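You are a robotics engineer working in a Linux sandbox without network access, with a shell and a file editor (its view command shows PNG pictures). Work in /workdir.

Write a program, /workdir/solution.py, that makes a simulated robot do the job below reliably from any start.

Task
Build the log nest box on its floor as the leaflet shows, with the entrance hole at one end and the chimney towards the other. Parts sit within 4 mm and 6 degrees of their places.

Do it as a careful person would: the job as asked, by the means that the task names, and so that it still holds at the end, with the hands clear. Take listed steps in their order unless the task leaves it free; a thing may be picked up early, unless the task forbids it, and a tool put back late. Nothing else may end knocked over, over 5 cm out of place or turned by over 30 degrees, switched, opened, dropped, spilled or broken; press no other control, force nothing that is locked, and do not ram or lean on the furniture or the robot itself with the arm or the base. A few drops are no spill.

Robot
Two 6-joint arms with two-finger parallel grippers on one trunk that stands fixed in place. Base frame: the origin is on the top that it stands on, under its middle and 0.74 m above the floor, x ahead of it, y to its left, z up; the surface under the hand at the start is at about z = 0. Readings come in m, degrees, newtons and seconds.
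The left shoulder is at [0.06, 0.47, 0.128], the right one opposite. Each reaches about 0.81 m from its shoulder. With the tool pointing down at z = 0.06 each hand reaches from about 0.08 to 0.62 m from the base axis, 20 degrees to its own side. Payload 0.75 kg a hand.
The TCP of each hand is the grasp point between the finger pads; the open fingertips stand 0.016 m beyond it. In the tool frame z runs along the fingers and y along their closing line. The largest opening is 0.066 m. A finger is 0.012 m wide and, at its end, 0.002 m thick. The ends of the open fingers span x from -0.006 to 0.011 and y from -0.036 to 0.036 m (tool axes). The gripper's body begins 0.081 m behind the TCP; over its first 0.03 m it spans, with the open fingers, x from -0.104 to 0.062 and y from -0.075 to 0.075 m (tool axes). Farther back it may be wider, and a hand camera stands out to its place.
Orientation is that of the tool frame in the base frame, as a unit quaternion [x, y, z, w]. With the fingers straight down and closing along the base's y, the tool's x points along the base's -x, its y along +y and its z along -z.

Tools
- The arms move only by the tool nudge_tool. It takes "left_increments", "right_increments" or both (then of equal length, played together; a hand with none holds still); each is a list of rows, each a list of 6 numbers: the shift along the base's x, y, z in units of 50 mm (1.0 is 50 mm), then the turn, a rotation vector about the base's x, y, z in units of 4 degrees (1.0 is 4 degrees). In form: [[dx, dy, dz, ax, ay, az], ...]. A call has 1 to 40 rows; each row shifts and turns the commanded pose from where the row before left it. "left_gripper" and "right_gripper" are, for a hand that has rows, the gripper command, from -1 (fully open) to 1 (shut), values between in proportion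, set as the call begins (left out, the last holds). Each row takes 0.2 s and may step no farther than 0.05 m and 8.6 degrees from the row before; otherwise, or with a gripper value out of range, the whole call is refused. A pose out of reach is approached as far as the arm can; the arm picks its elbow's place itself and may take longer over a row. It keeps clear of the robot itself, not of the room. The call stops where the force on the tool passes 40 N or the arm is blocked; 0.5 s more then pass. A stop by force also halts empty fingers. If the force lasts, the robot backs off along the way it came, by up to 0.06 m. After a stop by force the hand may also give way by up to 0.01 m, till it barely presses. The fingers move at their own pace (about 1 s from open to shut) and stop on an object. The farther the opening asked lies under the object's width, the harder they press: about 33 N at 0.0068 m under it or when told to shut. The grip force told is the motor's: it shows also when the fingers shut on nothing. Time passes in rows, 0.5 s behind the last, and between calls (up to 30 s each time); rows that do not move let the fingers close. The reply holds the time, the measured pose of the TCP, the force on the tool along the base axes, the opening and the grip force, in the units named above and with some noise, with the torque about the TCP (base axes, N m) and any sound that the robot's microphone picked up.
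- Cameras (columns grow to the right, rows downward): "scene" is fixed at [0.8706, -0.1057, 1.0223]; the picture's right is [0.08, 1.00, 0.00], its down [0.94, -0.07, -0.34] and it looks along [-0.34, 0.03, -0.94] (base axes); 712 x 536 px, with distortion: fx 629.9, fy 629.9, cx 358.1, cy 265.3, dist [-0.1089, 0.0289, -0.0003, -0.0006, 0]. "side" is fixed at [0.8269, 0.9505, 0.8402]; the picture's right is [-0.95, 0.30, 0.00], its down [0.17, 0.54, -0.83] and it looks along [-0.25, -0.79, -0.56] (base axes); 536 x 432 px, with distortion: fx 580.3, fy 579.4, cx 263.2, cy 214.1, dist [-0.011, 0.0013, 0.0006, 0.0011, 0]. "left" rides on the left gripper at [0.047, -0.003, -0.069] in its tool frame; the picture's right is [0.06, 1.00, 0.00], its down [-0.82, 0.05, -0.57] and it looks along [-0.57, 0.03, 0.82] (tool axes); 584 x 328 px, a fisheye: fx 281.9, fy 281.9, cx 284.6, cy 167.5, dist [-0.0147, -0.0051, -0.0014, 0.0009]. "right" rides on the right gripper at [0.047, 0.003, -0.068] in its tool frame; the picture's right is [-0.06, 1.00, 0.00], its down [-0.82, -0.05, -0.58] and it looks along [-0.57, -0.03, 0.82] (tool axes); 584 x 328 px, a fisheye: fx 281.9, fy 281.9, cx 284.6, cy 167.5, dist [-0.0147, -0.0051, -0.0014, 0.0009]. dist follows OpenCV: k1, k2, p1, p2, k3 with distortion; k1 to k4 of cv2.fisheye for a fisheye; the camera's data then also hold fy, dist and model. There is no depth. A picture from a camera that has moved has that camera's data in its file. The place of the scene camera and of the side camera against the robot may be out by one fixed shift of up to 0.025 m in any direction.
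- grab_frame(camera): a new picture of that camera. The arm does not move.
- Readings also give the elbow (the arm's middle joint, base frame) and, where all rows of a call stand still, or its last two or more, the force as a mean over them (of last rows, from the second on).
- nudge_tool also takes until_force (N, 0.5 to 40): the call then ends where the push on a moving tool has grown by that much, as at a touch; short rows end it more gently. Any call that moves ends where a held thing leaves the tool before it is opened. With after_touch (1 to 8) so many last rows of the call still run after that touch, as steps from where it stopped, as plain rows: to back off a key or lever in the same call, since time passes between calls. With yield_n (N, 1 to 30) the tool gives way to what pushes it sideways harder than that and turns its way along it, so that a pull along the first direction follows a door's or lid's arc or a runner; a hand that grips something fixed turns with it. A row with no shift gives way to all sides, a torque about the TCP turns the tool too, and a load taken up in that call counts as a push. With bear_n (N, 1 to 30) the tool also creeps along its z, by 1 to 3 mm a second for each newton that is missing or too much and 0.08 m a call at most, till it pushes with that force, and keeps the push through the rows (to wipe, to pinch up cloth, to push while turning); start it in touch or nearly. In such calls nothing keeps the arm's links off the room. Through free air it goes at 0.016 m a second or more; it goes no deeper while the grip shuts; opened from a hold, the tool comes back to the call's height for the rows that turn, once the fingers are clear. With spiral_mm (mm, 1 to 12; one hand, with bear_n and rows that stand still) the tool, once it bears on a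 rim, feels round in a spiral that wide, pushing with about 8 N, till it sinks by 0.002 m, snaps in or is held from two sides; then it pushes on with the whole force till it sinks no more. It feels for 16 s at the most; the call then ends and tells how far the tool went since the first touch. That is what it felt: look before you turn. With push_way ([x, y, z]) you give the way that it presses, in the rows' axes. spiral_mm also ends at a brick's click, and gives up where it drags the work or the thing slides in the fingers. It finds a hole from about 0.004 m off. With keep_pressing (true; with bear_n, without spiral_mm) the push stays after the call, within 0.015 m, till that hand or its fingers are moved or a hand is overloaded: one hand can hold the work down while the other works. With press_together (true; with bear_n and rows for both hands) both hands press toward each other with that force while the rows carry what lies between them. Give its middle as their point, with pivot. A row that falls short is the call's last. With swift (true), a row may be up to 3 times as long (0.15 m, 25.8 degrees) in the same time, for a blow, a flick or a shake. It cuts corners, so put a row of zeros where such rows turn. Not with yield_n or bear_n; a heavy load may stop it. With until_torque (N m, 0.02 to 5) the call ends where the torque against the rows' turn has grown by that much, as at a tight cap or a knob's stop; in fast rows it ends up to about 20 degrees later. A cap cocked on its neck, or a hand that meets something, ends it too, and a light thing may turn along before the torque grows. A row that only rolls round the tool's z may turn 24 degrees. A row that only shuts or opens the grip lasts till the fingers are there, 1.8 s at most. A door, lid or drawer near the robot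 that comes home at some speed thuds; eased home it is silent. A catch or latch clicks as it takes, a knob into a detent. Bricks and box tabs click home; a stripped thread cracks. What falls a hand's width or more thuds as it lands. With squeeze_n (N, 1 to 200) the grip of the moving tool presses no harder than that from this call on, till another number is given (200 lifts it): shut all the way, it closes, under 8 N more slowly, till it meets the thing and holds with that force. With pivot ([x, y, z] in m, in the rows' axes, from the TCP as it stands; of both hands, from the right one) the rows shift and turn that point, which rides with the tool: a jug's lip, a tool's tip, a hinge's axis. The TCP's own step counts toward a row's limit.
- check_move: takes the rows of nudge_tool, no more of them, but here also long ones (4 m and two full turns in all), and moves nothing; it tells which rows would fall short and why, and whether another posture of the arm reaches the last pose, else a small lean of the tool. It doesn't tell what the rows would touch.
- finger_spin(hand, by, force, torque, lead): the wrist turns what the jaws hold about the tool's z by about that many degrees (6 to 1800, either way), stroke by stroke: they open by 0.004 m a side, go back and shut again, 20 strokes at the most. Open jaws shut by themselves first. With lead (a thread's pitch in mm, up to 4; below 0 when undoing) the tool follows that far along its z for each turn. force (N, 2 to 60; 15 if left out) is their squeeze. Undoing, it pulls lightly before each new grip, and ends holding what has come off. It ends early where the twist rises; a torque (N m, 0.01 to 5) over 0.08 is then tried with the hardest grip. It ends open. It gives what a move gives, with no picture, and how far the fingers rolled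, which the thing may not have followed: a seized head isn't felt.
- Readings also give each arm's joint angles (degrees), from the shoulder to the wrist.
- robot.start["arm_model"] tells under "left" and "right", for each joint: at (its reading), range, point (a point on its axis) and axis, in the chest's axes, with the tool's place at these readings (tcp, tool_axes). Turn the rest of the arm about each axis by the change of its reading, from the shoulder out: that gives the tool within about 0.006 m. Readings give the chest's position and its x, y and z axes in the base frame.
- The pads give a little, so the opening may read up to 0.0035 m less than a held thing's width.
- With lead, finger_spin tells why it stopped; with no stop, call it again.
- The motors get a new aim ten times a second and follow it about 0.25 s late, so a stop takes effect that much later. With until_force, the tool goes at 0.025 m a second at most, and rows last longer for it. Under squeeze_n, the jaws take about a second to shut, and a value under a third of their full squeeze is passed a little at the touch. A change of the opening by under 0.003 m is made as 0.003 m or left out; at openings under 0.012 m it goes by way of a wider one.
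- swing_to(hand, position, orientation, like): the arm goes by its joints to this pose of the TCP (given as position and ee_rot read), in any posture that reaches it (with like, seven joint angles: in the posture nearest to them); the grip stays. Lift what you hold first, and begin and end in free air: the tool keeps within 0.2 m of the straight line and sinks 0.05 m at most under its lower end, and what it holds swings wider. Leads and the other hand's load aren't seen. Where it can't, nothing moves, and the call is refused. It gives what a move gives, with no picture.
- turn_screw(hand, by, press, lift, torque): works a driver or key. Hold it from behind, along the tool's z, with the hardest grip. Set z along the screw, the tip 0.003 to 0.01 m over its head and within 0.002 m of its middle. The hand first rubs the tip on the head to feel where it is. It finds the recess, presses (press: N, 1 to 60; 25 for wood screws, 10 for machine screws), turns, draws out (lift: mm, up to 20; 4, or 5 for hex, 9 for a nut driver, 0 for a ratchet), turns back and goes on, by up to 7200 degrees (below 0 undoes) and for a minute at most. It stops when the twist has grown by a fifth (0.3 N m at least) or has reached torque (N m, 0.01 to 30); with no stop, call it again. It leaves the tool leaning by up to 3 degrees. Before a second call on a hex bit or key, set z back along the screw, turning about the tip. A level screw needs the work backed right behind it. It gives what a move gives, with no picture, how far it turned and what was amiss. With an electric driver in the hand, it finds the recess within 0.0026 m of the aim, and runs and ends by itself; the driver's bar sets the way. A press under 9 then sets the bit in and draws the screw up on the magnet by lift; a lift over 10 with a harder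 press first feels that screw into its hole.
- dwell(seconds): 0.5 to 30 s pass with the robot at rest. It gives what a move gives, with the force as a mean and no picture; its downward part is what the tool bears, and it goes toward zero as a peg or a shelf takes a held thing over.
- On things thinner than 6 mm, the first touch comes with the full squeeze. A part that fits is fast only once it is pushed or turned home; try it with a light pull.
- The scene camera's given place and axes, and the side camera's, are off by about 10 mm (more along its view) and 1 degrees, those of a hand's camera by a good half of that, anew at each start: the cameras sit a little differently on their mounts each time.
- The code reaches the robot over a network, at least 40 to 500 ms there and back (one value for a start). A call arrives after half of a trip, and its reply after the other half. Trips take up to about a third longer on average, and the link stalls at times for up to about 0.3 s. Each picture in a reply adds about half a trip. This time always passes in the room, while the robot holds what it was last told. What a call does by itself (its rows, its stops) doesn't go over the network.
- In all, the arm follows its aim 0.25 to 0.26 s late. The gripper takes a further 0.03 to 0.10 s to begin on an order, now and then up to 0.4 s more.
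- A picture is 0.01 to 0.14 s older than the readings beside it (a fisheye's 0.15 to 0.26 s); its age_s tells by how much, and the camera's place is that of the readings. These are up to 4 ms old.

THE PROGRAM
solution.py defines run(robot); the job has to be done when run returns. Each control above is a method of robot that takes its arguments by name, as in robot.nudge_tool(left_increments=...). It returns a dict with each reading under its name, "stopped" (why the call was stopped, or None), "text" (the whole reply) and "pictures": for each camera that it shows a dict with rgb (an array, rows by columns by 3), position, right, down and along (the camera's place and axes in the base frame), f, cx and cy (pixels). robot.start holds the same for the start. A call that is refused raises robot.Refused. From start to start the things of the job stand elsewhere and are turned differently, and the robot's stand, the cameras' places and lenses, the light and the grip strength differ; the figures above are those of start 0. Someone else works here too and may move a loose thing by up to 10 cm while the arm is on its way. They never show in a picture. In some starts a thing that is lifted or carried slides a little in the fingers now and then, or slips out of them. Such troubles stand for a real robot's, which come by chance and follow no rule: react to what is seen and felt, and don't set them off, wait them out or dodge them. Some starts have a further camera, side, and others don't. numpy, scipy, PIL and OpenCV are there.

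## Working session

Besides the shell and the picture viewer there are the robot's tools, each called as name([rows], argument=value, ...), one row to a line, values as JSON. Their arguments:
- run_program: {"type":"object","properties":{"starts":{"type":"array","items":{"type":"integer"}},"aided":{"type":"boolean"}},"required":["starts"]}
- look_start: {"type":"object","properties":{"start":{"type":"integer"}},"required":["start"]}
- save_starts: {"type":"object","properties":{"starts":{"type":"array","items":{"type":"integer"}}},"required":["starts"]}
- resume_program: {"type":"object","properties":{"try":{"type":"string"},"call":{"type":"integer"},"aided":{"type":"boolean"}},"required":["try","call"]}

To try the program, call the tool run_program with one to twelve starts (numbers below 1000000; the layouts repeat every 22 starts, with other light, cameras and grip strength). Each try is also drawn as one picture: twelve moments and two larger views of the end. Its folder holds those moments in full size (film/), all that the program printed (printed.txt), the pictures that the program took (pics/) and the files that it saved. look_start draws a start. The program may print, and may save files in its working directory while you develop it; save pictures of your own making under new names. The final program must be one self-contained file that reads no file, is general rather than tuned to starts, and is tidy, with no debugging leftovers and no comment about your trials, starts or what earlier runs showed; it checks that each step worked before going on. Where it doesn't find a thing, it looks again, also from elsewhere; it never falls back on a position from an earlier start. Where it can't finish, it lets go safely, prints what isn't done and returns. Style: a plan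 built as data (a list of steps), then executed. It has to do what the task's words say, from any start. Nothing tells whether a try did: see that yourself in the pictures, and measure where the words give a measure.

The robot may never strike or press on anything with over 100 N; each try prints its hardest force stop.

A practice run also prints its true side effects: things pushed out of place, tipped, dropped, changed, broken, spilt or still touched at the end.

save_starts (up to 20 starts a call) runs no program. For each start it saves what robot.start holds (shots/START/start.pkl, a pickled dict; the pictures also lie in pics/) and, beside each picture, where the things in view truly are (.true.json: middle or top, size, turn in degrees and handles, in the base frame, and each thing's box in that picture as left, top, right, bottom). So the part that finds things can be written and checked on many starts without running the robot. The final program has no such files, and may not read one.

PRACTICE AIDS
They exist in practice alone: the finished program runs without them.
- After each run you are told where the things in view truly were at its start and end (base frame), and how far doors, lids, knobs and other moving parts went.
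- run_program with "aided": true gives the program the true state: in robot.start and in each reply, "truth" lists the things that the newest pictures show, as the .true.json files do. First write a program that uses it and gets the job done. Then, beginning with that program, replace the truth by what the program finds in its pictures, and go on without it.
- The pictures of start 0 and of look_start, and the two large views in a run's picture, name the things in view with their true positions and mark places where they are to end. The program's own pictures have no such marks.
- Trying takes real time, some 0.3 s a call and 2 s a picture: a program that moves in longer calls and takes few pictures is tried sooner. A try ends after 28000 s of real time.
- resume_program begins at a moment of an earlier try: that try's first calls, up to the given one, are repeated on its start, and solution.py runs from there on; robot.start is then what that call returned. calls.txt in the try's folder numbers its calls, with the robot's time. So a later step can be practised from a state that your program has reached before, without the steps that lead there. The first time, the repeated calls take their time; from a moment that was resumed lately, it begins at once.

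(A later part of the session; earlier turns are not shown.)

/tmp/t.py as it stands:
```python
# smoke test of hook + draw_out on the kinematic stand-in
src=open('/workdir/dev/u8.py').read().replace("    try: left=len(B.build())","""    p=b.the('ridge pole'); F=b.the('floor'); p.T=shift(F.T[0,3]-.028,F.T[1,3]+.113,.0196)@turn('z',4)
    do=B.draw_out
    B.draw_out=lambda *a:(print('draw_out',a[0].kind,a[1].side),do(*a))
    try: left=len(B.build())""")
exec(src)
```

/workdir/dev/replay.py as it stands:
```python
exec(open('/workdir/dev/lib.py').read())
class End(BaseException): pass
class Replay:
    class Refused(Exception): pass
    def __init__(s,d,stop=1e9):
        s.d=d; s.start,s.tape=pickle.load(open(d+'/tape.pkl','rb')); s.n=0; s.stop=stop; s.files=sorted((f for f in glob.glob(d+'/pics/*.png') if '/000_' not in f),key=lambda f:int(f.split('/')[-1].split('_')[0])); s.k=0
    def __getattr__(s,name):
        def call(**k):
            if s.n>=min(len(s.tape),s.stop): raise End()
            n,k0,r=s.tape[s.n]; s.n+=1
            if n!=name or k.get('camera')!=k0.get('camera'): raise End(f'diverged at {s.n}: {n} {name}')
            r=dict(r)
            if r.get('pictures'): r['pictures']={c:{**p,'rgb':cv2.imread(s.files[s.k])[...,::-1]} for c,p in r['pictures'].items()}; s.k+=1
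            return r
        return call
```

```bash
cd /workdir; export OMP_NUM_THREADS=1; sed -i "s/@turn('z',4)$/@turn('z',4); p.doubt=SURE/" /tmp/t.py; cp /tmp/t.py dev/p4.py; FROM=9 python3 /tmp/t.py 9 2>&1 | tail
```

```text
draw_out ridge pole left
Stage 9: 'tuple' object has no attribute 'load'.
9 True ['Lrid(412,93) o-24 l40 c0 w40', 'gap19', '>Rrid(331,-65) o12 l-30 c0 w40', 'NEAR14'] 6.8s 31 87
10 True ['Lroo(422,259) o-13 l30 c0 w52', 'gap12', '>Rroo(329,0) o13 l-50 c0 w52'] 5.9s 52 150
11 True ['Lchi(642,340) o0 l0 c50 w49'] 3.1s 64 177
9 left 0 {'pick': 3, 'hand': 2, 'near14': 1} cpu 44 sim 177
```

run_program(starts=[163,156,164], aided=true)

```text
start 163: the program ran to its end; ended at 410 s after 187 calls; force stops 0; side effects: none; picture: runs/026_start163/film.png
truly, at the start (base frame, m): nest box floor middle [0.44, -0.07, 0.027], turned 90.0 degrees; notched log middle [0.572, -0.215, 0.024], turned 180.0 degrees; notched log middle [0.572, -0.268, 0.024], turned 180.0 degrees; notched log middle [0.572, -0.321, 0.024], turned 180.0 degrees; notched log middle [0.572, -0.374, 0.024], turned 180.0 degrees; notched log middle [0.543, -0.422, 0.024], turned -172.0 degrees; notched log middle [0.572, -0.48, 0.024], turned 180.0 degrees; notched log middle [0.455, -0.295, 0.024], turned 90.0 degrees; notched log middle [0.403, -0.295, 0.024], turned 90.0 degrees; notched log middle [0.64, -0.07, 0.024], turned 90.0 degrees; notched log middle [0.585, -0.07, 0.024], turned 90.0 degrees; notched log middle [0.64, 0.13, 0.024], turned 90.0 degrees; notched log middle [0.43, 0.067, 0.024], turned 180.0 degrees; entrance gable middle [0.585, 0.13, 0.05], turned 90.0 degrees; plain gable middle [0.335, -0.385, 0.05], turned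 -82.0 degrees; ridge pole middle [0.43, 0.122, 0.02], turned 90.0 degrees
truly, at the end (base frame, m): nest box floor middle [0.44, -0.074, 0.027], turned 89.0 degrees; notched log middle [0.572, -0.215, 0.024], turned 180.0 degrees; notched log middle [0.572, -0.268, 0.024], turned -180.0 degrees; notched log middle [0.572, -0.321, 0.024], turned -180.0 degrees; notched log middle [0.572, -0.374, 0.024], turned -180.0 degrees; notched log middle [0.543, -0.422, 0.024], turned -172.0 degrees; notched log middle [0.572, -0.48, 0.024], turned 180.0 degrees; notched log middle [0.455, -0.295, 0.024], turned 90.0 degrees; notched log middle [0.403, -0.295, 0.024], turned 90.0 degrees; notched log middle [0.64, -0.07, 0.024], turned 90.0 degrees; notched log middle [0.385, -0.073, 0.042], turned 89.0 degrees; notched log middle [0.64, 0.13, 0.024], turned 90.0 degrees; notched log middle [0.496, -0.074, 0.042], turned 90.0 degrees; entrance gable middle [0.585, 0.13, 0.05], turned 90.0 degrees; plain gable middle [0.335, -0.385, 0.05], turned -82.0 degrees; ridge pole middle [0.422, 0.032, 0.02], turned 89.0 degrees
ridge pole left tilt 15 from [-12. 121.] 169 went [ 3. 49.  0.] 158 tilt 0 floor [0. 0.] F [-4.  5.  3.] [ 8. -8. -2.]
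ridge pole left tilt 15 from [-17. 115.] 174 went [ 4. 47.  0.] 154 tilt 0 floor [0. 0.] F [-2.  2.  3.] [ 9. -9. -0.]
no hook ridge pole
no hook ridge pole
trouble no shove
trouble the fingers met something on their way to the log
The nest box is built. No part is seen more than 0.5 mm beside its place.

start 156: the program ran to its end; ended at 498 s after 186 calls; force stops 0; side effects: none; picture: runs/026_start156/film.png
truly, at the start (base frame, m): nest box floor middle [0.428, -0.069, 0.027], turned 179.0 degrees; notched log middle [0.572, -0.215, 0.024], turned 180.0 degrees; notched log middle [0.572, -0.268, 0.024], turned 180.0 degrees; notched log middle [0.572, -0.321, 0.024], turned 180.0 degrees; notched log middle [0.572, -0.374, 0.024], turned 180.0 degrees; notched log middle [0.572, -0.427, 0.024], turned 180.0 degrees; notched log middle [0.572, -0.48, 0.024], turned 180.0 degrees; notched log middle [0.455, -0.295, 0.024], turned 90.0 degrees; notched log middle [0.403, -0.295, 0.024], turned 90.0 degrees; notched log middle [0.64, -0.07, 0.024], turned 90.0 degrees; notched log middle [0.585, -0.07, 0.024], turned 90.0 degrees; notched log middle [0.64, 0.13, 0.024], turned 90.0 degrees; notched log middle [0.43, 0.067, 0.024], turned 180.0 degrees; entrance gable middle [0.585, 0.13, 0.05], turned 90.0 degrees; plain gable middle [0.35, -0.295, 0.05], turned 90.0 degrees; ridge pole middle [0.43, 0.122, 0.02], turned 90.0 degrees
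truly, at the end (base frame, m): 
ridge pole left tilt 15 from [  1. 119.] 171 went [ 5. 46.  0.] 155 tilt 0 floor [0. 0.] F [-3.  4.  2.] [ 8. -9. -1.]
trouble the ridge pole is not where it was
trouble the ridge pole is not where it was
trouble the ridge pole is not where it was
trouble no shove
log right tilt 45 from [211.  -1.] 90 went [0. 0. 0.] 90 tilt 0 floor [0. 0.] F [-1. -0.  2.] [-17.  -9.   1.]
The nest box is built. No part is seen more than 0.9 mm beside its place.

start 164: the program ran to its end; ended at 113 s after 29 calls; force stops 0; side effects: none; picture: runs/026_start164/film.png
truly, at the start (base frame, m): nest box floor middle [0.44, -0.07, 0.027], turned 90.0 degrees; notched log middle [0.572, -0.215, 0.024], turned -180.0 degrees; notched log middle [0.572, -0.268, 0.024], turned -180.0 degrees; notched log middle [0.572, -0.321, 0.024], turned -180.0 degrees; notched log middle [0.572, -0.374, 0.024], turned -180.0 degrees; notched log middle [0.572, -0.427, 0.024], turned -180.0 degrees; notched log middle [0.572, -0.48, 0.024], turned -180.0 degrees; notched log middle [0.455, -0.295, 0.024], turned 90.0 degrees; notched log middle [0.403, -0.295, 0.024], turned 90.0 degrees; notched log middle [0.64, -0.07, 0.024], turned 90.0 degrees; notched log middle [0.585, -0.07, 0.024], turned 90.0 degrees; notched log middle [0.64, 0.13, 0.024], turned 90.0 degrees; notched log middle [0.43, 0.067, 0.024], turned -180.0 degrees; entrance gable middle [0.587, 0.143, 0.05], turned 102.0 degrees; plain gable middle [0.35, -0.295, 0.05], turned 90.0 degrees; ridge pole middle [0.43, 0.122, 0.02], turned 90.0 degrees
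truly, at the end (base frame, m): nest box floor middle [0.44, -0.07, 0.027], turned 90.0 degrees; notched log middle [0.572, -0.215, 0.024], turned -180.0 degrees; notched log middle [0.572, -0.268, 0.024], turned -180.0 degrees; notched log middle [0.572, -0.321, 0.024], turned -180.0 degrees; notched log middle [0.572, -0.374, 0.024], turned -180.0 degrees; notched log middle [0.572, -0.427, 0.024], turned -180.0 degrees; notched log middle [0.572, -0.48, 0.024], turned -180.0 degrees; notched log middle [0.455, -0.295, 0.024], turned 90.0 degrees; notched log middle [0.403, -0.295, 0.024], turned 90.0 degrees; notched log middle [0.64, -0.07, 0.024], turned 90.0 degrees; notched log middle [0.585, -0.07, 0.024], turned 90.0 degrees; notched log middle [0.64, 0.13, 0.024], turned 90.0 degrees; notched log middle [0.493, 0.06, 0.024], turned 180.0 degrees; entrance gable middle [0.587, 0.143, 0.05], turned 102.0 degrees; plain gable middle [0.35, -0.295, 0.05], turned 90.0 degrees; ridge pole middle [0.43, 0.122, 0.02], turned 90.0 degrees
```

```bash
cd /workdir; export OMP_NUM_THREADS=1; grep -v "  move\|> park" runs/026_start163/log.txt | tail -32 | cut -c1-210; echo; grep -v "  move\|> park" runs/026_start156/log.txt | tail -48 | cut -c1-210; cat dev/snap.py
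```

```text
[126 278s] glance scene
[126 278s] examine ridge pole True [-0.6  0.3  0.  -0.   0.   0.6] at [440.6  46.4  20. ] zz [-0.  0. 10.]
[131 285s] look  +S l 377/421 d[ 0.2  1.   1.3  0.1 -0.  -0. ] floor 93/101 0.8s
[134 287s] look  +S l 323/360 d[ 0.1 -0.  -0.1  0.  -0.1 -0. ] floor 60/73 0.7s
[144 306s] glance scene RELOCATED ridge pole [444.  93.  20.]
[144 306s] > peer 
[146 315s] look  l 338/365 d[ 0.2  0.8 -0.3 -0.1 -0.3 -0. ] floor 25/27 0.2s
[146 315s] examine ridge pole True [-0. -0. -0. -0. -0.  0.] at [444.2  93.9  20. ] zz [ 0. -0. 10.]
[148 320s] look  l 251/267 d[ 0.9 -0.9  0.9 -0.1 -0.   0.1] floor 45/48 0.3s
[150 322s] look  l 104/115 d[-0.5  1.  -0.5  0.  -0.  -0. ] floor 6/10 0.2s
[155 336s] glance scene
[155 336s] > peer 
[157 342s] look  l 314/420 d[ 0.5  0.1  0.2 -0.   0.   0.1] floor 69/73 POOR board 23/49 w0.17 MOVED ridge pole [-5.2 -4.6 -0.4  4.   1.5 24. ] 0.4s
[158 342s] glance scene
[158 342s] examine ridge pole True [-1.4  1.3  3.7 40.  -3.7  0.7] at [437.7  33.8  23.3] zz [-0.2 -6.9  7.3]
[160 349s] look  l 318/354 d[ 0.5  1.   0.3  0.1  0.1 -0.1] floor 83/99 0.4s
[162 352s] look  l 226/245 d[-0.   0.1 -0.2 -0.  -0.1 -0. ] floor 61/63 0.3s
[167 364s] glance scene
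[167 364s] > peer 
[169 370s] look  l 361/434 d[ 0.2 -0.  -0.1  0.  -0.   0.1] floor 68/73 POOR board 27/47 w0.18 MOVED roof [ 1.2  3.5 -0.  -0.  -0.   0. ] MOVED ridge pole [ 1.4 -4.3 -0.9  0.2 -1.9  0.2] 0.3s
[169 370s] examine ridge pole True [-0.2  0.9  1.9 10.1  1.1  0.2] at [438.8  32.9  24.5] zz [-0.3 -8.1  5.9]
[169 370s] > recover
[172 384s] glance scene
[176 391s] look  r 217/237 d[-0.9 -0.6  0.4  0.1  0.  -0.1] floor 0/0 MOVED log [ 3.7 -0.2 -0.   0.  -0.   0.9] 0.1s
[179 394s] look  r 295/308 d[ 0.1 -0.2  0.  -0.  -0.  -0. ] floor 0/0 0.2s
[182 400s] > recover
[183 402s]   opening r 25.0 -> 25.2
[186 410s] glance scene
[186 410s] PRINT The nest box is built. No part is seen more than 0.5 mm beside its place.
[187 410s]    truth floor [0. 0. 0.] 0 est err [0. 0. 0. 0. 0. 0.]
[187 410s]    truth log [55. -0. 30.] 0 est err [ 1.1  0.4 -0.   0.  -0.  -0.5]
[187 410s]    truth log [-56.  -1.  30.] 0 est err [ 0.5  1.1 -0.   0.  -0.  -1. ]

[124 303s] glance scene RELOCATED ridge pole [407.6 107.9  20. ]
[124 303s] > peer 
[126 314s] look  l 408/423 d[-0.4 -0.6  0.2 -0.  -0.1  0. ] floor 26/26 MOVED leaflet [-0.3 -4.  -0.  -0.  -0.   0. ] 0.2s
[126 314s] examine ridge pole True [-0. -0.  0. -0. -0.  0.] at [407.5 107.9  20. ] zz [ 0. -0. 10.]
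[128 320s] look  l 316/363 d[-0.  -0.4 -0.2  0.   0.  -0. ] floor 39/44 0.3s
[130 323s] look  l 209/249 d[ 0.1 -0.1  0.  -0.  -0.1  0. ] floor 19/22 0.4s
[135 339s] glance scene
[135 339s] > peer 
[138 347s] look  +S l 534/634 d[-0.2  1.3 -0.7 -0.1 -0.2 -0. ] floor 145/158 MOVED ridge pole [-7.8  2.6  0.  -0.   0.  18.6] 0.6s
[138 347s] examine ridge pole True [-0.1  0.1  0.  -0.  -0.  -0. ] at [398.2  57.3  20. ] zz [ 0. -0. 10.]
[143 357s] look  +S l 393/479 d[ 0.1  0.5  0.7 -0.1  0.  -0.1] floor 102/111 0.8s
[144 357s] glance scene
[144 357s] > lose ridge pole
[144 357s] > recover
[145 363s]   opening l 25.0 -> 24.9
[146 364s]   opening r 41.8 -> 41.7
[148 370s] glance scene NEW ridge pole [398.8  56.   20. ]
[148 370s] > peer 
[150 380s] look  l 370/403 d[ 0.3 -0.6 -0.4 -0.1 -0.   0. ] floor 41/50 0.2s
[150 380s] examine ridge pole True [ 0. -0.  0. -0.  0. -0.] at [399.   55.4  20. ] zz [ 0.  0. 10.]
[152 389s] look  l 374/439 d[ 0.1  0.3  0.4  0.1  0.1 -0.1] floor 95/101 POOR ridge pole 2/26 w0.17 0.5s
[152 389s] > lose ridge pole
[152 389s] > recover
[153 392s]   opening l 25.0 -> 24.9
[155 399s] glance scene NEW ridge pole [398.8  56.   20. ]
[155 399s] > peer 
[157 408s] look  l 371/403 d[ 0.3 -0.6 -0.2 -0.2 -0.1  0. ] floor 41/47 0.2s
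[157 408s] examine ridge pole True [-0.  -0.1  0.  -0.   0.  -0.1] at [398.9  55.2  20. ] zz [ 0.  0. 10.]
[159 418s] look  l 367/433 d[ 0.2  0.4  0.4  0.1  0.  -0.1] floor 93/101 POOR ridge pole 1/25 w0.14 0.5s
[159 418s] > lose ridge pole
[159 418s] > recover
[160 420s]   opening l 25.0 -> 24.9
[162 427s] glance scene NEW ridge pole [398.8  55.9  20. ]
[162 427s] > peer 
[164 437s] look  l 374/414 d[ 0.3 -0.6 -0.2 -0.2 -0.   0. ] floor 47/53 0.2s
[164 437s] examine ridge pole True [ 2.1  0.4  3.7 89.6 -8.9 -0.3] at [400.9  55.7  23.7] zz [ -0. -10.   0.]
[164 437s] > recover
[166 446s] glance scene
[170 455s] look  r 124/140 d[ 0.7  0.8 -0.4 -0.  -0.  -0.1] floor 7/9 0.2s
[172 457s] look  r 157/167 d[-0.1  0.   0.4 -0.1  0.   0. ] floor 8/10 0.2s
[182 478s] glance scene
[182 478s] > peer 
[184 488s] look  r 429/525 d[-0.1  0.2  0.4  0.1 -0.4 -0.1] floor 16/18 MOVED log [  0.1   2.7 -12.   -0.    0.   -1.5] 0.2s
[184 488s] examine log True [-1.9  0.3 -0.  -0.   0.  -2.6] at [662.3 -54.4  11.5] zz [ 0. -0. 10.]
[185 497s] PRINT The nest box is built. No part is seen more than 0.9 mm beside its place.
[186 497s]    truth floor [0. 0. 0.] 0 est err [ 0.  0.  0.  0.  0. -0.]
[186 497s]    truth log [56. -0. 30.] 0 est err [-0.6 -0.2  0.   0.  -0.   0.2]
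[186 497s]    truth log [-57.   0.  30.] 0 est err [ 0.3 -0.6  0.   0.  -0.   0.1]
# snap.py RUNDIR n1 n2 ... : replay the run's own solution.py and pickle the builder at these calls -> /tmp/snap/RUN_n.pkl
exec(open('/workdir/dev/replay.py').read())
import os, shutil, types, copy
d=os.path.abspath(sys.argv[1]); name=os.path.basename(d); stops=list(map(int,sys.argv[2:]))
w='/tmp/rp_'+name; shutil.rmtree(w,ignore_errors=True); os.makedirs(w); os.makedirs('/tmp/snap',exist_ok=True); os.chdir(w)
m=types.ModuleType('solution'); sys.modules['solution']=m
src=d+'/solution.py' if os.path.exists(d+'/solution.py') else '/workdir/solution.py'
exec(compile(open(src).read(),'solution.py','exec'),m.__dict__)
class P(pickle.Pickler):
    def persistent_id(s,o): return 'robot' if isinstance(o,m.Spy) else None
log0=m.log; seen=set()
def log(*a):
    log0(*a); n=m.SPY.n
    if n in stops and n not in seen and a[0] in('look','glance'):
        seen.add(n); P(open(f'/tmp/snap/{name}_{n}.pkl','wb')).dump(m.BUILDER); print('saved',n,flush=True)
        if n==max(stops): os._exit(0)
m.log=log
try: m.run(Replay(d))
except End as e: print('end',e)
```

```bash
cd /workdir; cat dev/ov.py; ls runs/026_start156/ov | tail -22 | tr '\n' ' '; python3 - <<'E'
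import cv2,glob,numpy as np
def g(r,n): return cv2.imread(sorted(glob.glob(f'/workdir/runs/{r}/ov/{n:04d}_[0-9]*.jpg'))[0])[:, :584]
ims=[g('026_start156',n) for n in (150,152,172,184)]+[g('026_start163',n) for n in (157,169)]
cv2.imwrite('/workdir/v/a.png',np.vstack([np.hstack(ims[i:i+2]) for i in (0,2,4)]))
E
```

```text
import sys,glob,cv2,numpy as np
d=sys.argv[1]; ims=[]; z=[a for a in sys.argv[2:] if a.startswith('z')]
for n in [a for a in sys.argv[2:] if not a.startswith('z')]:
    f=sorted(glob.glob(f'{d}/ov/{int(n):04d}_*'))[-1]; im=cv2.imread(f)
    for k in range(0,im.shape[1],584):
        t=im[:,k:k+584].copy()
        if z: t=cv2.resize(t,None,fx=1.5,fy=1.5,interpolation=cv2.INTER_CUBIC)
        cv2.putText(t,n,(5,20),0,.7,(0,255,255),2); ims.append(t)
nc=2 if z else 3
while len(ims)%nc: ims.append(ims[0]*0)
cv2.imwrite('v/a.png',np.vstack([np.hstack(ims[i:i+nc]) for i in range(0,len(ims),nc)]))
0115_35.jpg 0124_g.jpg 0126_37.jpg 0128_38.jpg 0130_39.jpg 0135_g.jpg 0138_41.jpg 0143_42.jpg 0144_g.jpg 0148_g.jpg 0150_45.jpg 0152_46.jpg 0155_g.jpg 0157_48.jpg 0159_49.jpg 0162_g.jpg 0164_51.jpg 0166_g.jpg 0170_53.jpg 0172_54.jpg 0182_g.jpg 0184_56.jpg 
```

View /workdir/v/a.png

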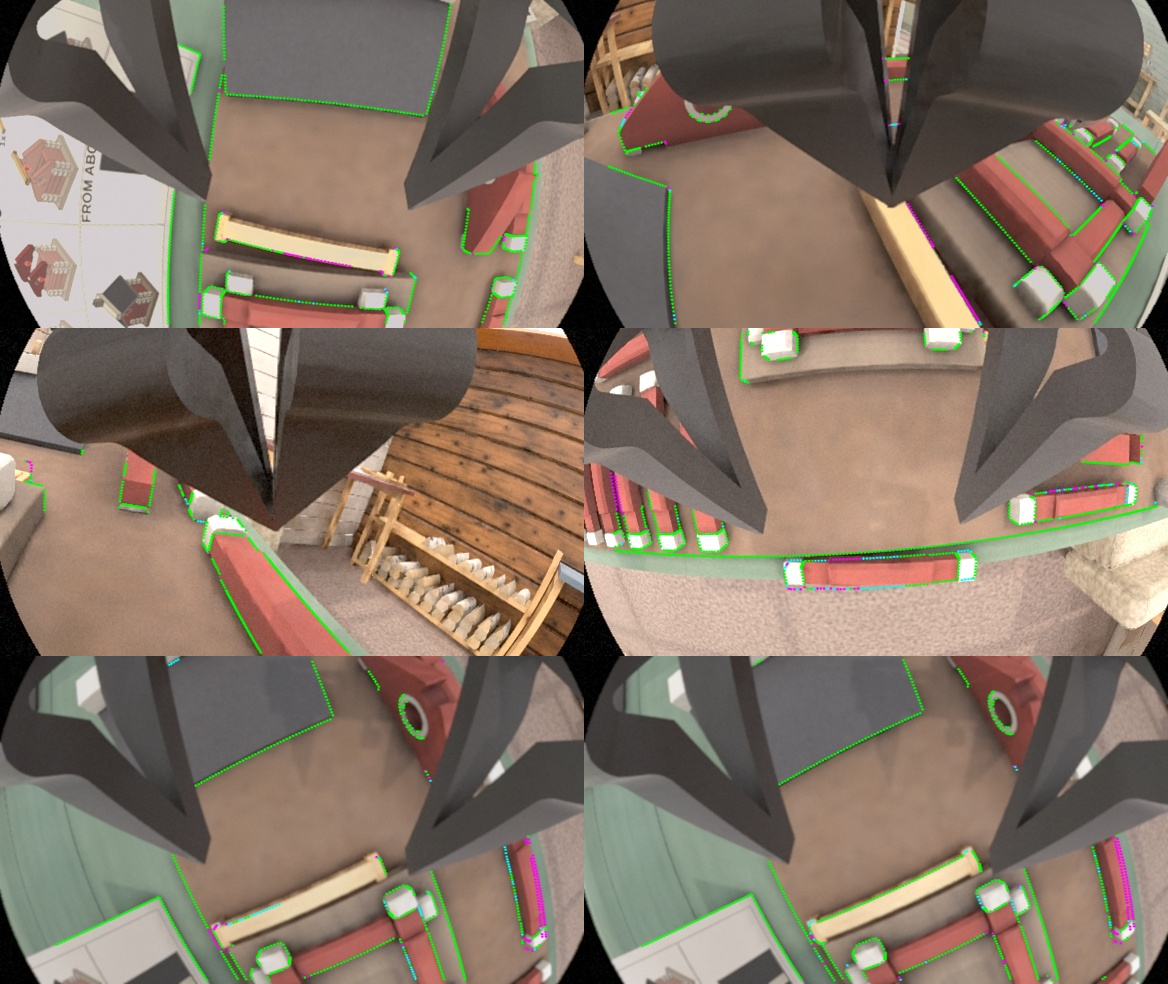

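View /workdir/runs/026_start156/film.png

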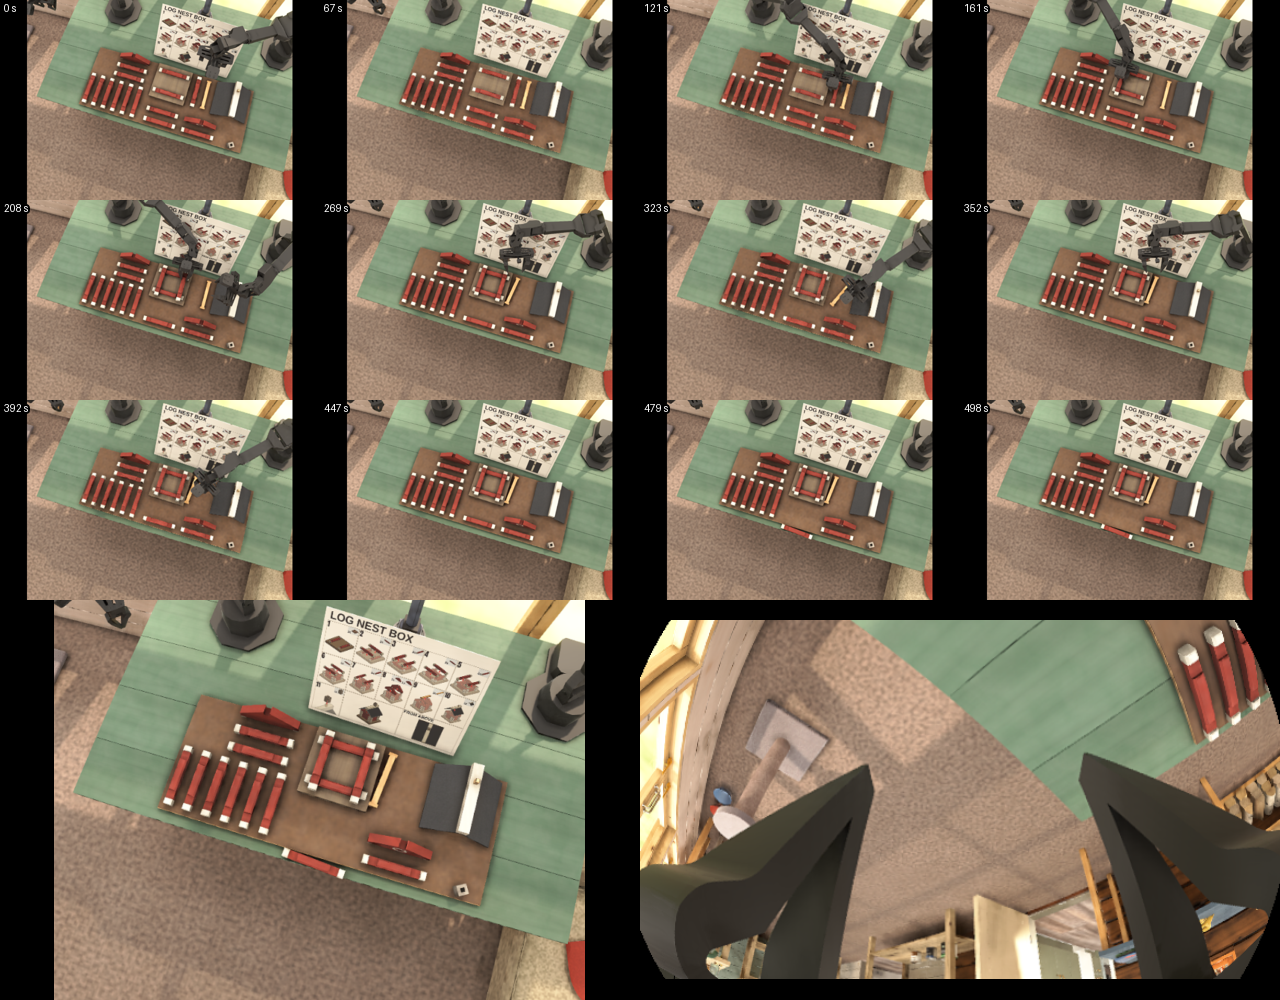

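```bash
cd /workdir; cat src/c_views.py; sed -n 1,34p src/d_finding.py
```

```text
# ---------------------------------------------------------------- pictures, and fitting poses to them

def likeness(rgb, colour, shade=1.0):
    """From 0 to 1: how well pixels suit a colour, which may lie in shade with that share of the light."""
    red, green, blue = np.moveaxis(np.log(rgb + 4), -1, 0)
    a, b, spread_a, spread_b, slope, dark, light = np.moveaxis(TINTS[colour], -1, 0)
    redder, bluer = red - green - a, blue - green - b
    lit, shaded = (np.maximum(0, np.maximum(np.log(dark * share + 4) - green, green - np.log(light + 4))) / 0.15
                   for share in (1, shade))
    off_hue = (redder / spread_a) ** 2 + ((bluer - slope * redder) / spread_b) ** 2
    off_light = np.minimum(lit ** 2, 2 + shaded ** 2)
    return (1 / (1 + (off_hue + off_light) / 6) ** 2).astype(np.float32)


def developed(rgb, balance):
    """The balanced picture, with burnt-out reds and greens raised as far as the blue beside them suggests."""
    red, green, blue = np.moveaxis(rgb * balance, -1, 0)
    burnt, warmth = np.clip((rgb - 220.0) / 20, 0, 1), np.maximum(1, (green + 1) / (blue + 1))
    green = green * warmth ** (0.35 * burnt[..., 1])
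    return np.float32(np.dstack([red + burnt[..., 0] * np.maximum(0, green * warmth ** 0.6 - red), green, blue]))


def sample(image, pixels):
    where = pixels.reshape(pixels.shape[0], -1, 2).astype(np.float32)
    values = cv2.remap(image, where, None, cv2.INTER_LINEAR, borderMode=cv2.BORDER_REPLICATE)
    return values.reshape(pixels.shape[:-1] + image.shape[2:])


def camera_pose(picture):
    axes = np.column_stack([picture["right"], picture["down"], picture["along"]])
    return pose(picture["position"], Rotation.from_matrix(axes).as_matrix())


class Outline:
    """Points where a picture should show a border between two colours."""

    def __init__(self, **columns):
        self.__dict__.update(columns)

    def keep(self, chosen):
        return Outline(**{name: column[chosen] for name, column in self.__dict__.items()})


class View:
    """A picture with its lens, the camera's pose in the room, and the robot's parts that are in the way."""

    def __init__(self, picture, balance=1.0):
        self.image = developed(picture["rgb"], balance)
        self.size = np.array(self.image.shape[1::-1])
        self.focal = np.array([picture["f"], picture.get("fy", picture["f"])])
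        self.centre = np.array([picture["cx"], picture["cy"]])
        self.fisheye = picture.get("model") == "fisheye"
        self.lens = np.array(picture.get("dist", np.zeros(5)), float)
        self.T = camera_pose(picture)
        self.riding, self.screens, self.maps = [], [], {}
        self.subjects, self.weight = None, 1.0

    def map(self, colour, blur=1.2):
        if (colour, blur) not in self.maps:
            self.maps[colour, blur] = cv2.GaussianBlur(likeness(self.image, colour), (0, 0), blur)
        return self.maps[colour, blur]

    def project(self, local):
        x, y, z = np.moveaxis(local, -1, 0)
        k = self.lens
        if self.fisheye:
            radius = np.maximum(np.hypot(x, y), 1e-9)
            angle = np.arctan2(radius, z)
            scale = angle * np.polyval([*k[3::-1], 1], angle ** 2) / radius
            return np.stack([x * scale, y * scale], -1) * self.focal + self.centre
        x, y = x / np.maximum(z, MM), y / np.maximum(z, MM)
        r2 = np.minimum(x * x + y * y, 1.0)
        scale = 1 + r2 * (k[0] + r2 * (k[1] + r2 * k[4]))
        flat = [x * scale + 2 * k[2] * x * y + k[3] * (r2 + 2 * x * x),
                y * scale + k[2] * (r2 + 2 * y * y) + 2 * k[3] * x * y]
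        return np.stack(flat, -1) * self.focal + self.centre

    def pixels(self, points):
        return self.project(apply(inverse(self.T), points))

    def holds(self, pixels):
        inside = ((pixels > 3) & (pixels < self.size - 4)).all(-1)
        return inside & (np.linalg.norm(pixels - self.centre, axis=-1) < 275) if self.fisheye else inside

    def rays(self, pixels):
        matrix = np.array([[self.focal[0], 0, self.centre[0]], [0, self.focal[1], self.centre[1]], [0, 0, 1]])
        undistort = cv2.fisheye.undistortPoints if self.fisheye else cv2.undistortPoints
        flat = undistort(np.array(pixels, float).reshape(-1, 1, 2), matrix, self.lens).reshape(-1, 2)
        return unit(np.column_stack([flat, np.ones(len(flat))])) @ self.T[:3, :3].T

    def cast(self, things, rays):
        in_the_way = self.screens + [Thing(thing.kind, self.T @ thing.T) for thing in self.riding]
        return cast(things + in_the_way, self.T[:3, 3], rays)

    def render(self, things, low, high, stride):
        """A grid of pixels, and the depth, the colour and the number of the thing that each should show."""
        pixels = np.stack(np.meshgrid(*map(np.arange, low, high, (stride, stride))), -1)
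        depth, colour, owner = (column.reshape(pixels.shape[:2]) for column in self.cast(things, self.rays(pixels)))
        return pixels, depth, np.where(self.holds(pixels), colour, HIDDEN), owner

    def outline(self, things, spacing=5, subjects=None, blind=(FINGER, HIDDEN)):
        eye, pixel = self.T[:3, 3], 1 / self.focal[0]
        parts = []
        for thing in subjects or self.subjects or things:
            shape, number = thing.shape, things.index(thing)
            towards = apply(inverse(thing.T), eye) - shape.points
            size = np.linalg.norm(towards, axis=1) * pixel
            stride = np.maximum(1, np.round(spacing * size / MM)).astype(int)
            k = np.flatnonzero(((shape.count + stride // 2) % stride == 0) & (shape.inset > 1.2 * size))
            k = k[((towards[k] * shape.front[k]).sum(1) > 0) | ((towards[k] * shape.back[k]).sum(1) > 0)]
            tangents = shape.tangents[k] @ thing.T[:3, :3].T
            parts.append((apply(thing.T, shape.points[k]), tangents, np.full(len(k), number)))
        point, tangent, owner = map(np.concatenate, zip(*parts))
        ray = unit(point - eye)
        line = Outline(point=point, tangent=tangent, owner=owner, ray=ray, depth=np.linalg.norm(point - eye, axis=1),
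                       pixel=self.pixels(point), side=unit(np.cross(ray, tangent)) * pixel)
        line = line.keep(self.holds(line.pixel) & (ray @ self.T[:3, 2] > 0.3))

        def beside(step):
            found = self.cast(things, np.vstack([line.ray - step * line.side, line.ray + step * line.side]))
            return [column.reshape(2, -1) for column in found]

        depth, (line.before, line.after), owner = beside(0.02)
        in_shadow = (owner[0] != owner[1]) & (depth.max(0) < line.depth + 1.2 * MM)
        line = line.keep((depth.min(0) > line.depth - 0.7 * MM) & (line.before != line.after) & ~in_shadow
                         & ~np.isin(line.before, blind) & ~np.isin(line.after, blind))
        _, (before, after), _ = beside(2.5)
        line = line.keep((before == line.before) & (after == line.after))
        along = unit(self.pixels(line.point + 1e-5 * line.tangent) - line.pixel)
        normal = along[:, ::-1] * (-1, 1)
        aside = self.pixels(line.point + 0.01 * line.side * line.depth[:, None])
        stretch = ((aside - line.pixel) * normal).sum(1) / 0.01
        line.normal = normal * np.sign(stretch)[:, None]
        line.pull = line.side * (np.abs(stretch) / line.depth / pixel ** 2)[:, None]
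        return line

    def measure(self, line, reach):
        """How many pixels beside each point its border truly lies, and how far to trust that."""
        if not len(line.pixel):
            return np.zeros(0), np.zeros(0)
        steps = np.arange(-reach - 3, reach + 4)
        across = line.pixel[:, None] + steps[:, None] * line.normal[:, None]
        along = line.normal[:, None, ::-1] * (1, -1)
        profile = sum(sample(self.image, across + k * along) for k in (-1, 0, 1)) / 3
        before, after = (profile[:, :-6] + profile[:, 1:-5]) / 2, (profile[:, 5:-1] + profile[:, 6:]) / 2
        suits, first, second = 1.0, line.before[:, None], line.after[:, None]
        for rgb, own, other in (before, first, second), (after, second, first):
            suits = suits * np.where(own == ANY, 1 - 0.9 * likeness(rgb, other), likeness(rgb, own, 0.3))
        change = unit(after - before)
        slope = profile[:, 2:] - profile[:, :-2]
        early, here, late = ((slope[:, k:k + 2 * reach + 1] * change).sum(2) for k in (1, 2, 3))
        score = np.sqrt(suits) * np.minimum(here / 40, 1) * ((here >= early) & (here > late) & (suits > 0.02))
        score = score * np.exp(-0.5 * (steps[3:-3] / (reach + 1)) ** 2)
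        row, best = np.arange(len(score)), score.argmax(1)
        window = (profile[row[:, None], best[:, None] + np.arange(7)] * change[row, best][:, None]).sum(2)
        rise = np.maximum(np.diff(window, axis=1), 0) ** 2
        offset = best - reach + rise @ (np.arange(6) - 2.5) / (rise.sum(1) + 1e-6)
        return offset, self.weight * np.minimum(1, 2.5 * score[row, best]) * (score[row, best] > 0.06)


@dataclass
class Tie:
    """What is known beforehand: the item's pose is near offset, taken from the base's pose if there is a base."""
    item: object
    offset: np.ndarray
    doubt: np.ndarray
    base: object = None

    def rows(self, columns):
        J = np.zeros((6, 6 * len(columns)))
        J[:, columns[self.item]] = np.eye(6)
        expected = self.offset if self.base is None else self.base.T @ self.offset
        if self.base in columns:
            J[:, columns[self.base]] = -np.eye(6)
            J[:3, columns[self.base]][:, 3:] = cross_matrix(expected[:3, 3] - self.base.T[:3, 3])
        scale = np.linalg.inv(np.linalg.cholesky(self.doubt))
        return scale @ J, scale @ gap(expected, self.item.T)


class Support:
    """How well a fit is borne out: by what share of the outline, in all and for the worst way of sliding."""

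    def __init__(self, normals, found, doubt):
        self.expected, self.found, self.doubt = len(found), found.sum(), doubt
        self.share = self.found / (self.expected + 2)
        borne_out, in_all = (part.T @ part + 3 * np.eye(3) for part in (normals[found], normals))
        self.weakest = eigh(borne_out, in_all, eigvals_only=True)[0]
        self.good = self.found >= 8 and self.share > 0.4 and self.weakest > 0.3
        self.doubtful = self.expected >= 15 and not self.good
        self.poor = self.doubtful and (self.share < 0.33 or self.weakest < 0.22)


def edge_rows(view, things, line, columns):
    """How the outline moves in the picture when the camera or a thing moves."""
    J = np.zeros((len(line.pixel), 6 * len(columns)))
    for item, own, sign in [(view, slice(None), -1)] + [(thing, line.owner == n, 1) for n, thing in enumerate(things)]:
        if item in columns:
            pull, lever = line.pull[own], line.point[own] - item.T[:3, 3]
            J[own, columns[item]] = sign * np.hstack([pull, np.cross(lever, pull)])
    return J


def solve(J, offset, trust, prior, wanted, reach):
    """The step that suits most of the measured offsets, its covariance, and which offsets it suits."""
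    step = np.zeros(J.shape[1])
    for tolerance in reach, reach / 2, max(reach / 4, 0.5), max(reach / 4, 0.5):
        weighted = J.T * (trust / (1 + ((offset - J @ step) / tolerance) ** 2))
        doubt = np.linalg.inv(weighted @ J + prior.T @ prior)
        step = doubt @ (weighted @ offset + prior.T @ wanted)
    return step, doubt, (trust > 0) & (np.abs(offset - J @ step) < 1.2)


def fit(views, things, ties, reaches, subjects=None):
    """Moves the tied cameras and things until their outlines lie on the borders in the pictures."""
    columns = {tie.item: slice(6 * n, 6 * n + 6) for n, tie in enumerate(ties)}
    for reach in reaches:
        lines = [view.outline(things, 5 if reach < 6 else 8, subjects) for view in views]
        offset, trust = map(np.concatenate, zip(*(view.measure(line, reach) for view, line in zip(views, lines))))
        J = np.vstack([edge_rows(view, things, line, columns) for view, line in zip(views, lines)])
        prior, wanted = map(np.concatenate, zip(*(tie.rows(columns) for tie in ties)))
        step, doubt, found = solve(J, offset, trust, prior, wanted, reach)
        for item, column in columns.items():
            item.T = moved(item.T, step[column])
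    owner = np.concatenate([line.owner for line in lines])
    source = np.repeat(np.arange(len(views)), [len(line.owner) for line in lines])
    normals = unit(np.vstack([line.pull for line in lines]))
    return {item: Support(normals[numbers == n], found[numbers == n], doubt[columns[item], columns[item]])
            for group, numbers in ((things, owner), (views, source)) for n, item in enumerate(group) if item in columns}


def best_motion(views, lines, colours, stack, blur):
    """The motion of the outlines after which the colours suit their own sides best and the opposite ones least."""
    score = np.zeros(len(stack))
    for view, line in zip(views, lines):
        line = line.keep(np.isin(line.before, colours) | np.isin(line.after, colours))
        line = line.keep(slice(None, None, 1 + len(line.pixel) // 150))
        pixels = view.pixels(line.point @ stack[:, :3, :3].transpose(0, 2, 1) + stack[:, None, :3, 3])
        for colour in colours:
            inward = (1 + blur) * line.normal * (1.0 * (line.after == colour) - (line.before == colour))[:, None]
            own = inward.any(1)
            if own.any():
                inside, outside = (sample(view.map(colour, blur), pixels[:, own] + k * inward[own]) for k in (1, -1))
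                score += (inside - outside).sum(1)
    return stack[score.argmax()]


def search(views, things, item, doubt, count, riders=()):
    """Tries poses that the doubt allows for a camera, or a thing with its riders, ever nearer to the best so far."""
    random = np.random.default_rng(0)
    for scale, blur, number in (1.3, 3, count), (0.45, 2, count // 4), (0.15, 1.2, count // 4):
        steps = random.normal(size=(number, 6)) @ np.linalg.cholesky(doubt).T * scale
        steps[0] = 0
        stack = motions(item.T[:3, 3], steps)
        if item in views:
            item.T = inverse(best_motion([item], [item.outline(things, 9)], [RED, PINE, SLATE], stack, blur)) @ item.T
        else:
            colours = [colour for colour in set(item.shape.colours) if colour < ANY]
            lines = [view.outline(things, 5, [item, *riders]) for view in views]
            motion = best_motion(views, lines, colours, stack, blur)
            for thing in item, *riders:
                thing.T = motion @ thing.T


def find_mount(shots, mount):
    """The camera's pose on its hand, from the fingers' outlines in pictures with known openings."""
    hand, views = shift(z=1), [view for view, _ in shots]

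    def outlines(camera):
        for view, width in shots:
            view.T = camera
            yield view.outline(gripper(hand, width), 8, blind=(HIDDEN,))

    shifts = np.array(list(itertools.product(*[np.arange(-16, 17, 2) * MM] * 3, [0], [0], [0])))
    motion = best_motion(views, list(outlines(hand @ mount)), [FINGER], motions(np.zeros(3), shifts), 2)
    camera = inverse(motion) @ hand @ mount
    prior = np.linalg.inv(np.linalg.cholesky(spread(8, 0.7)))
    for reach in 6, 4, 3, 2, 2:
        lines = list(outlines(camera))
        offset, trust = map(np.concatenate, zip(*(view.measure(line, reach) for view, line in zip(views, lines))))
        J = np.vstack([edge_rows(view, [], line, {view: slice(6)}) for view, line in zip(views, lines)])
        camera = moved(camera, solve(J, offset, trust, prior, prior @ gap(hand @ mount, camera), reach)[0])
    return inverse(hand) @ camera


# ---------------------------------------------------------------- finding things in a picture

BOARD_TOP = 12 * MM
FEET = {"log": 0.8 * MM, "ridge pole": 0.4 * MM}
CELL = 3 * MM
AREA = np.stack(np.meshgrid(np.arange(0.06, 0.86, CELL), np.arange(-0.8, 0.8, CELL), indexing="ij"), -1)

# The ways in which each kind of thing can lie.
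UPRIGHT, TIPPED = np.eye(4), turn("x", 90)
RESTS = {kind: [UPRIGHT] for kind in ("board", "leaflet", "floor", "roof")}
RESTS.update({kind: [UPRIGHT, TIPPED] for kind in ("log", "plain gable", "entrance gable", "ridge pole", "chimney")})
ROLLS = {"log": [UPRIGHT, TIPPED], "ridge pole": [UPRIGHT, TIPPED], "chimney": [UPRIGHT, TIPPED, turn("y", 90)]}
FIXTURES = "board", "leaflet", "floor"


def white_balance(rgb):
    """The gains that give the board, seen round the red parts, its usual colour."""
    rgb = cv2.blur(rgb.astype(np.float32), (3, 3))
    red = cv2.morphologyEx(np.uint8(rgb[..., 0] > 1.75 * rgb[..., 1] + 8), cv2.MORPH_OPEN, np.ones((4, 4)))
    away = cv2.distanceTransform(1 - red, cv2.DIST_L2, 3)
    around = rgb[(away > 6) & (away < 16)]
    around = around[(around[:, 0] > 1.08 * around[:, 1]) & (around[:, 0] < 1.6 * around[:, 1])]
    return BOARD_RGB / np.median(around, axis=0) if len(around) > 200 else np.ones(3)


def levelled(T):
    """The pose after the least turn that sets one of its axes upright."""
    axis = T[:3, np.abs(T[2, :3]).argmax()]
    hinge = np.cross(axis, (0, 0, np.sign(axis[2])))
    return moved(T, [0, 0, 0, *unit(hinge) * np.arcsin(np.linalg.norm(hinge))])
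```

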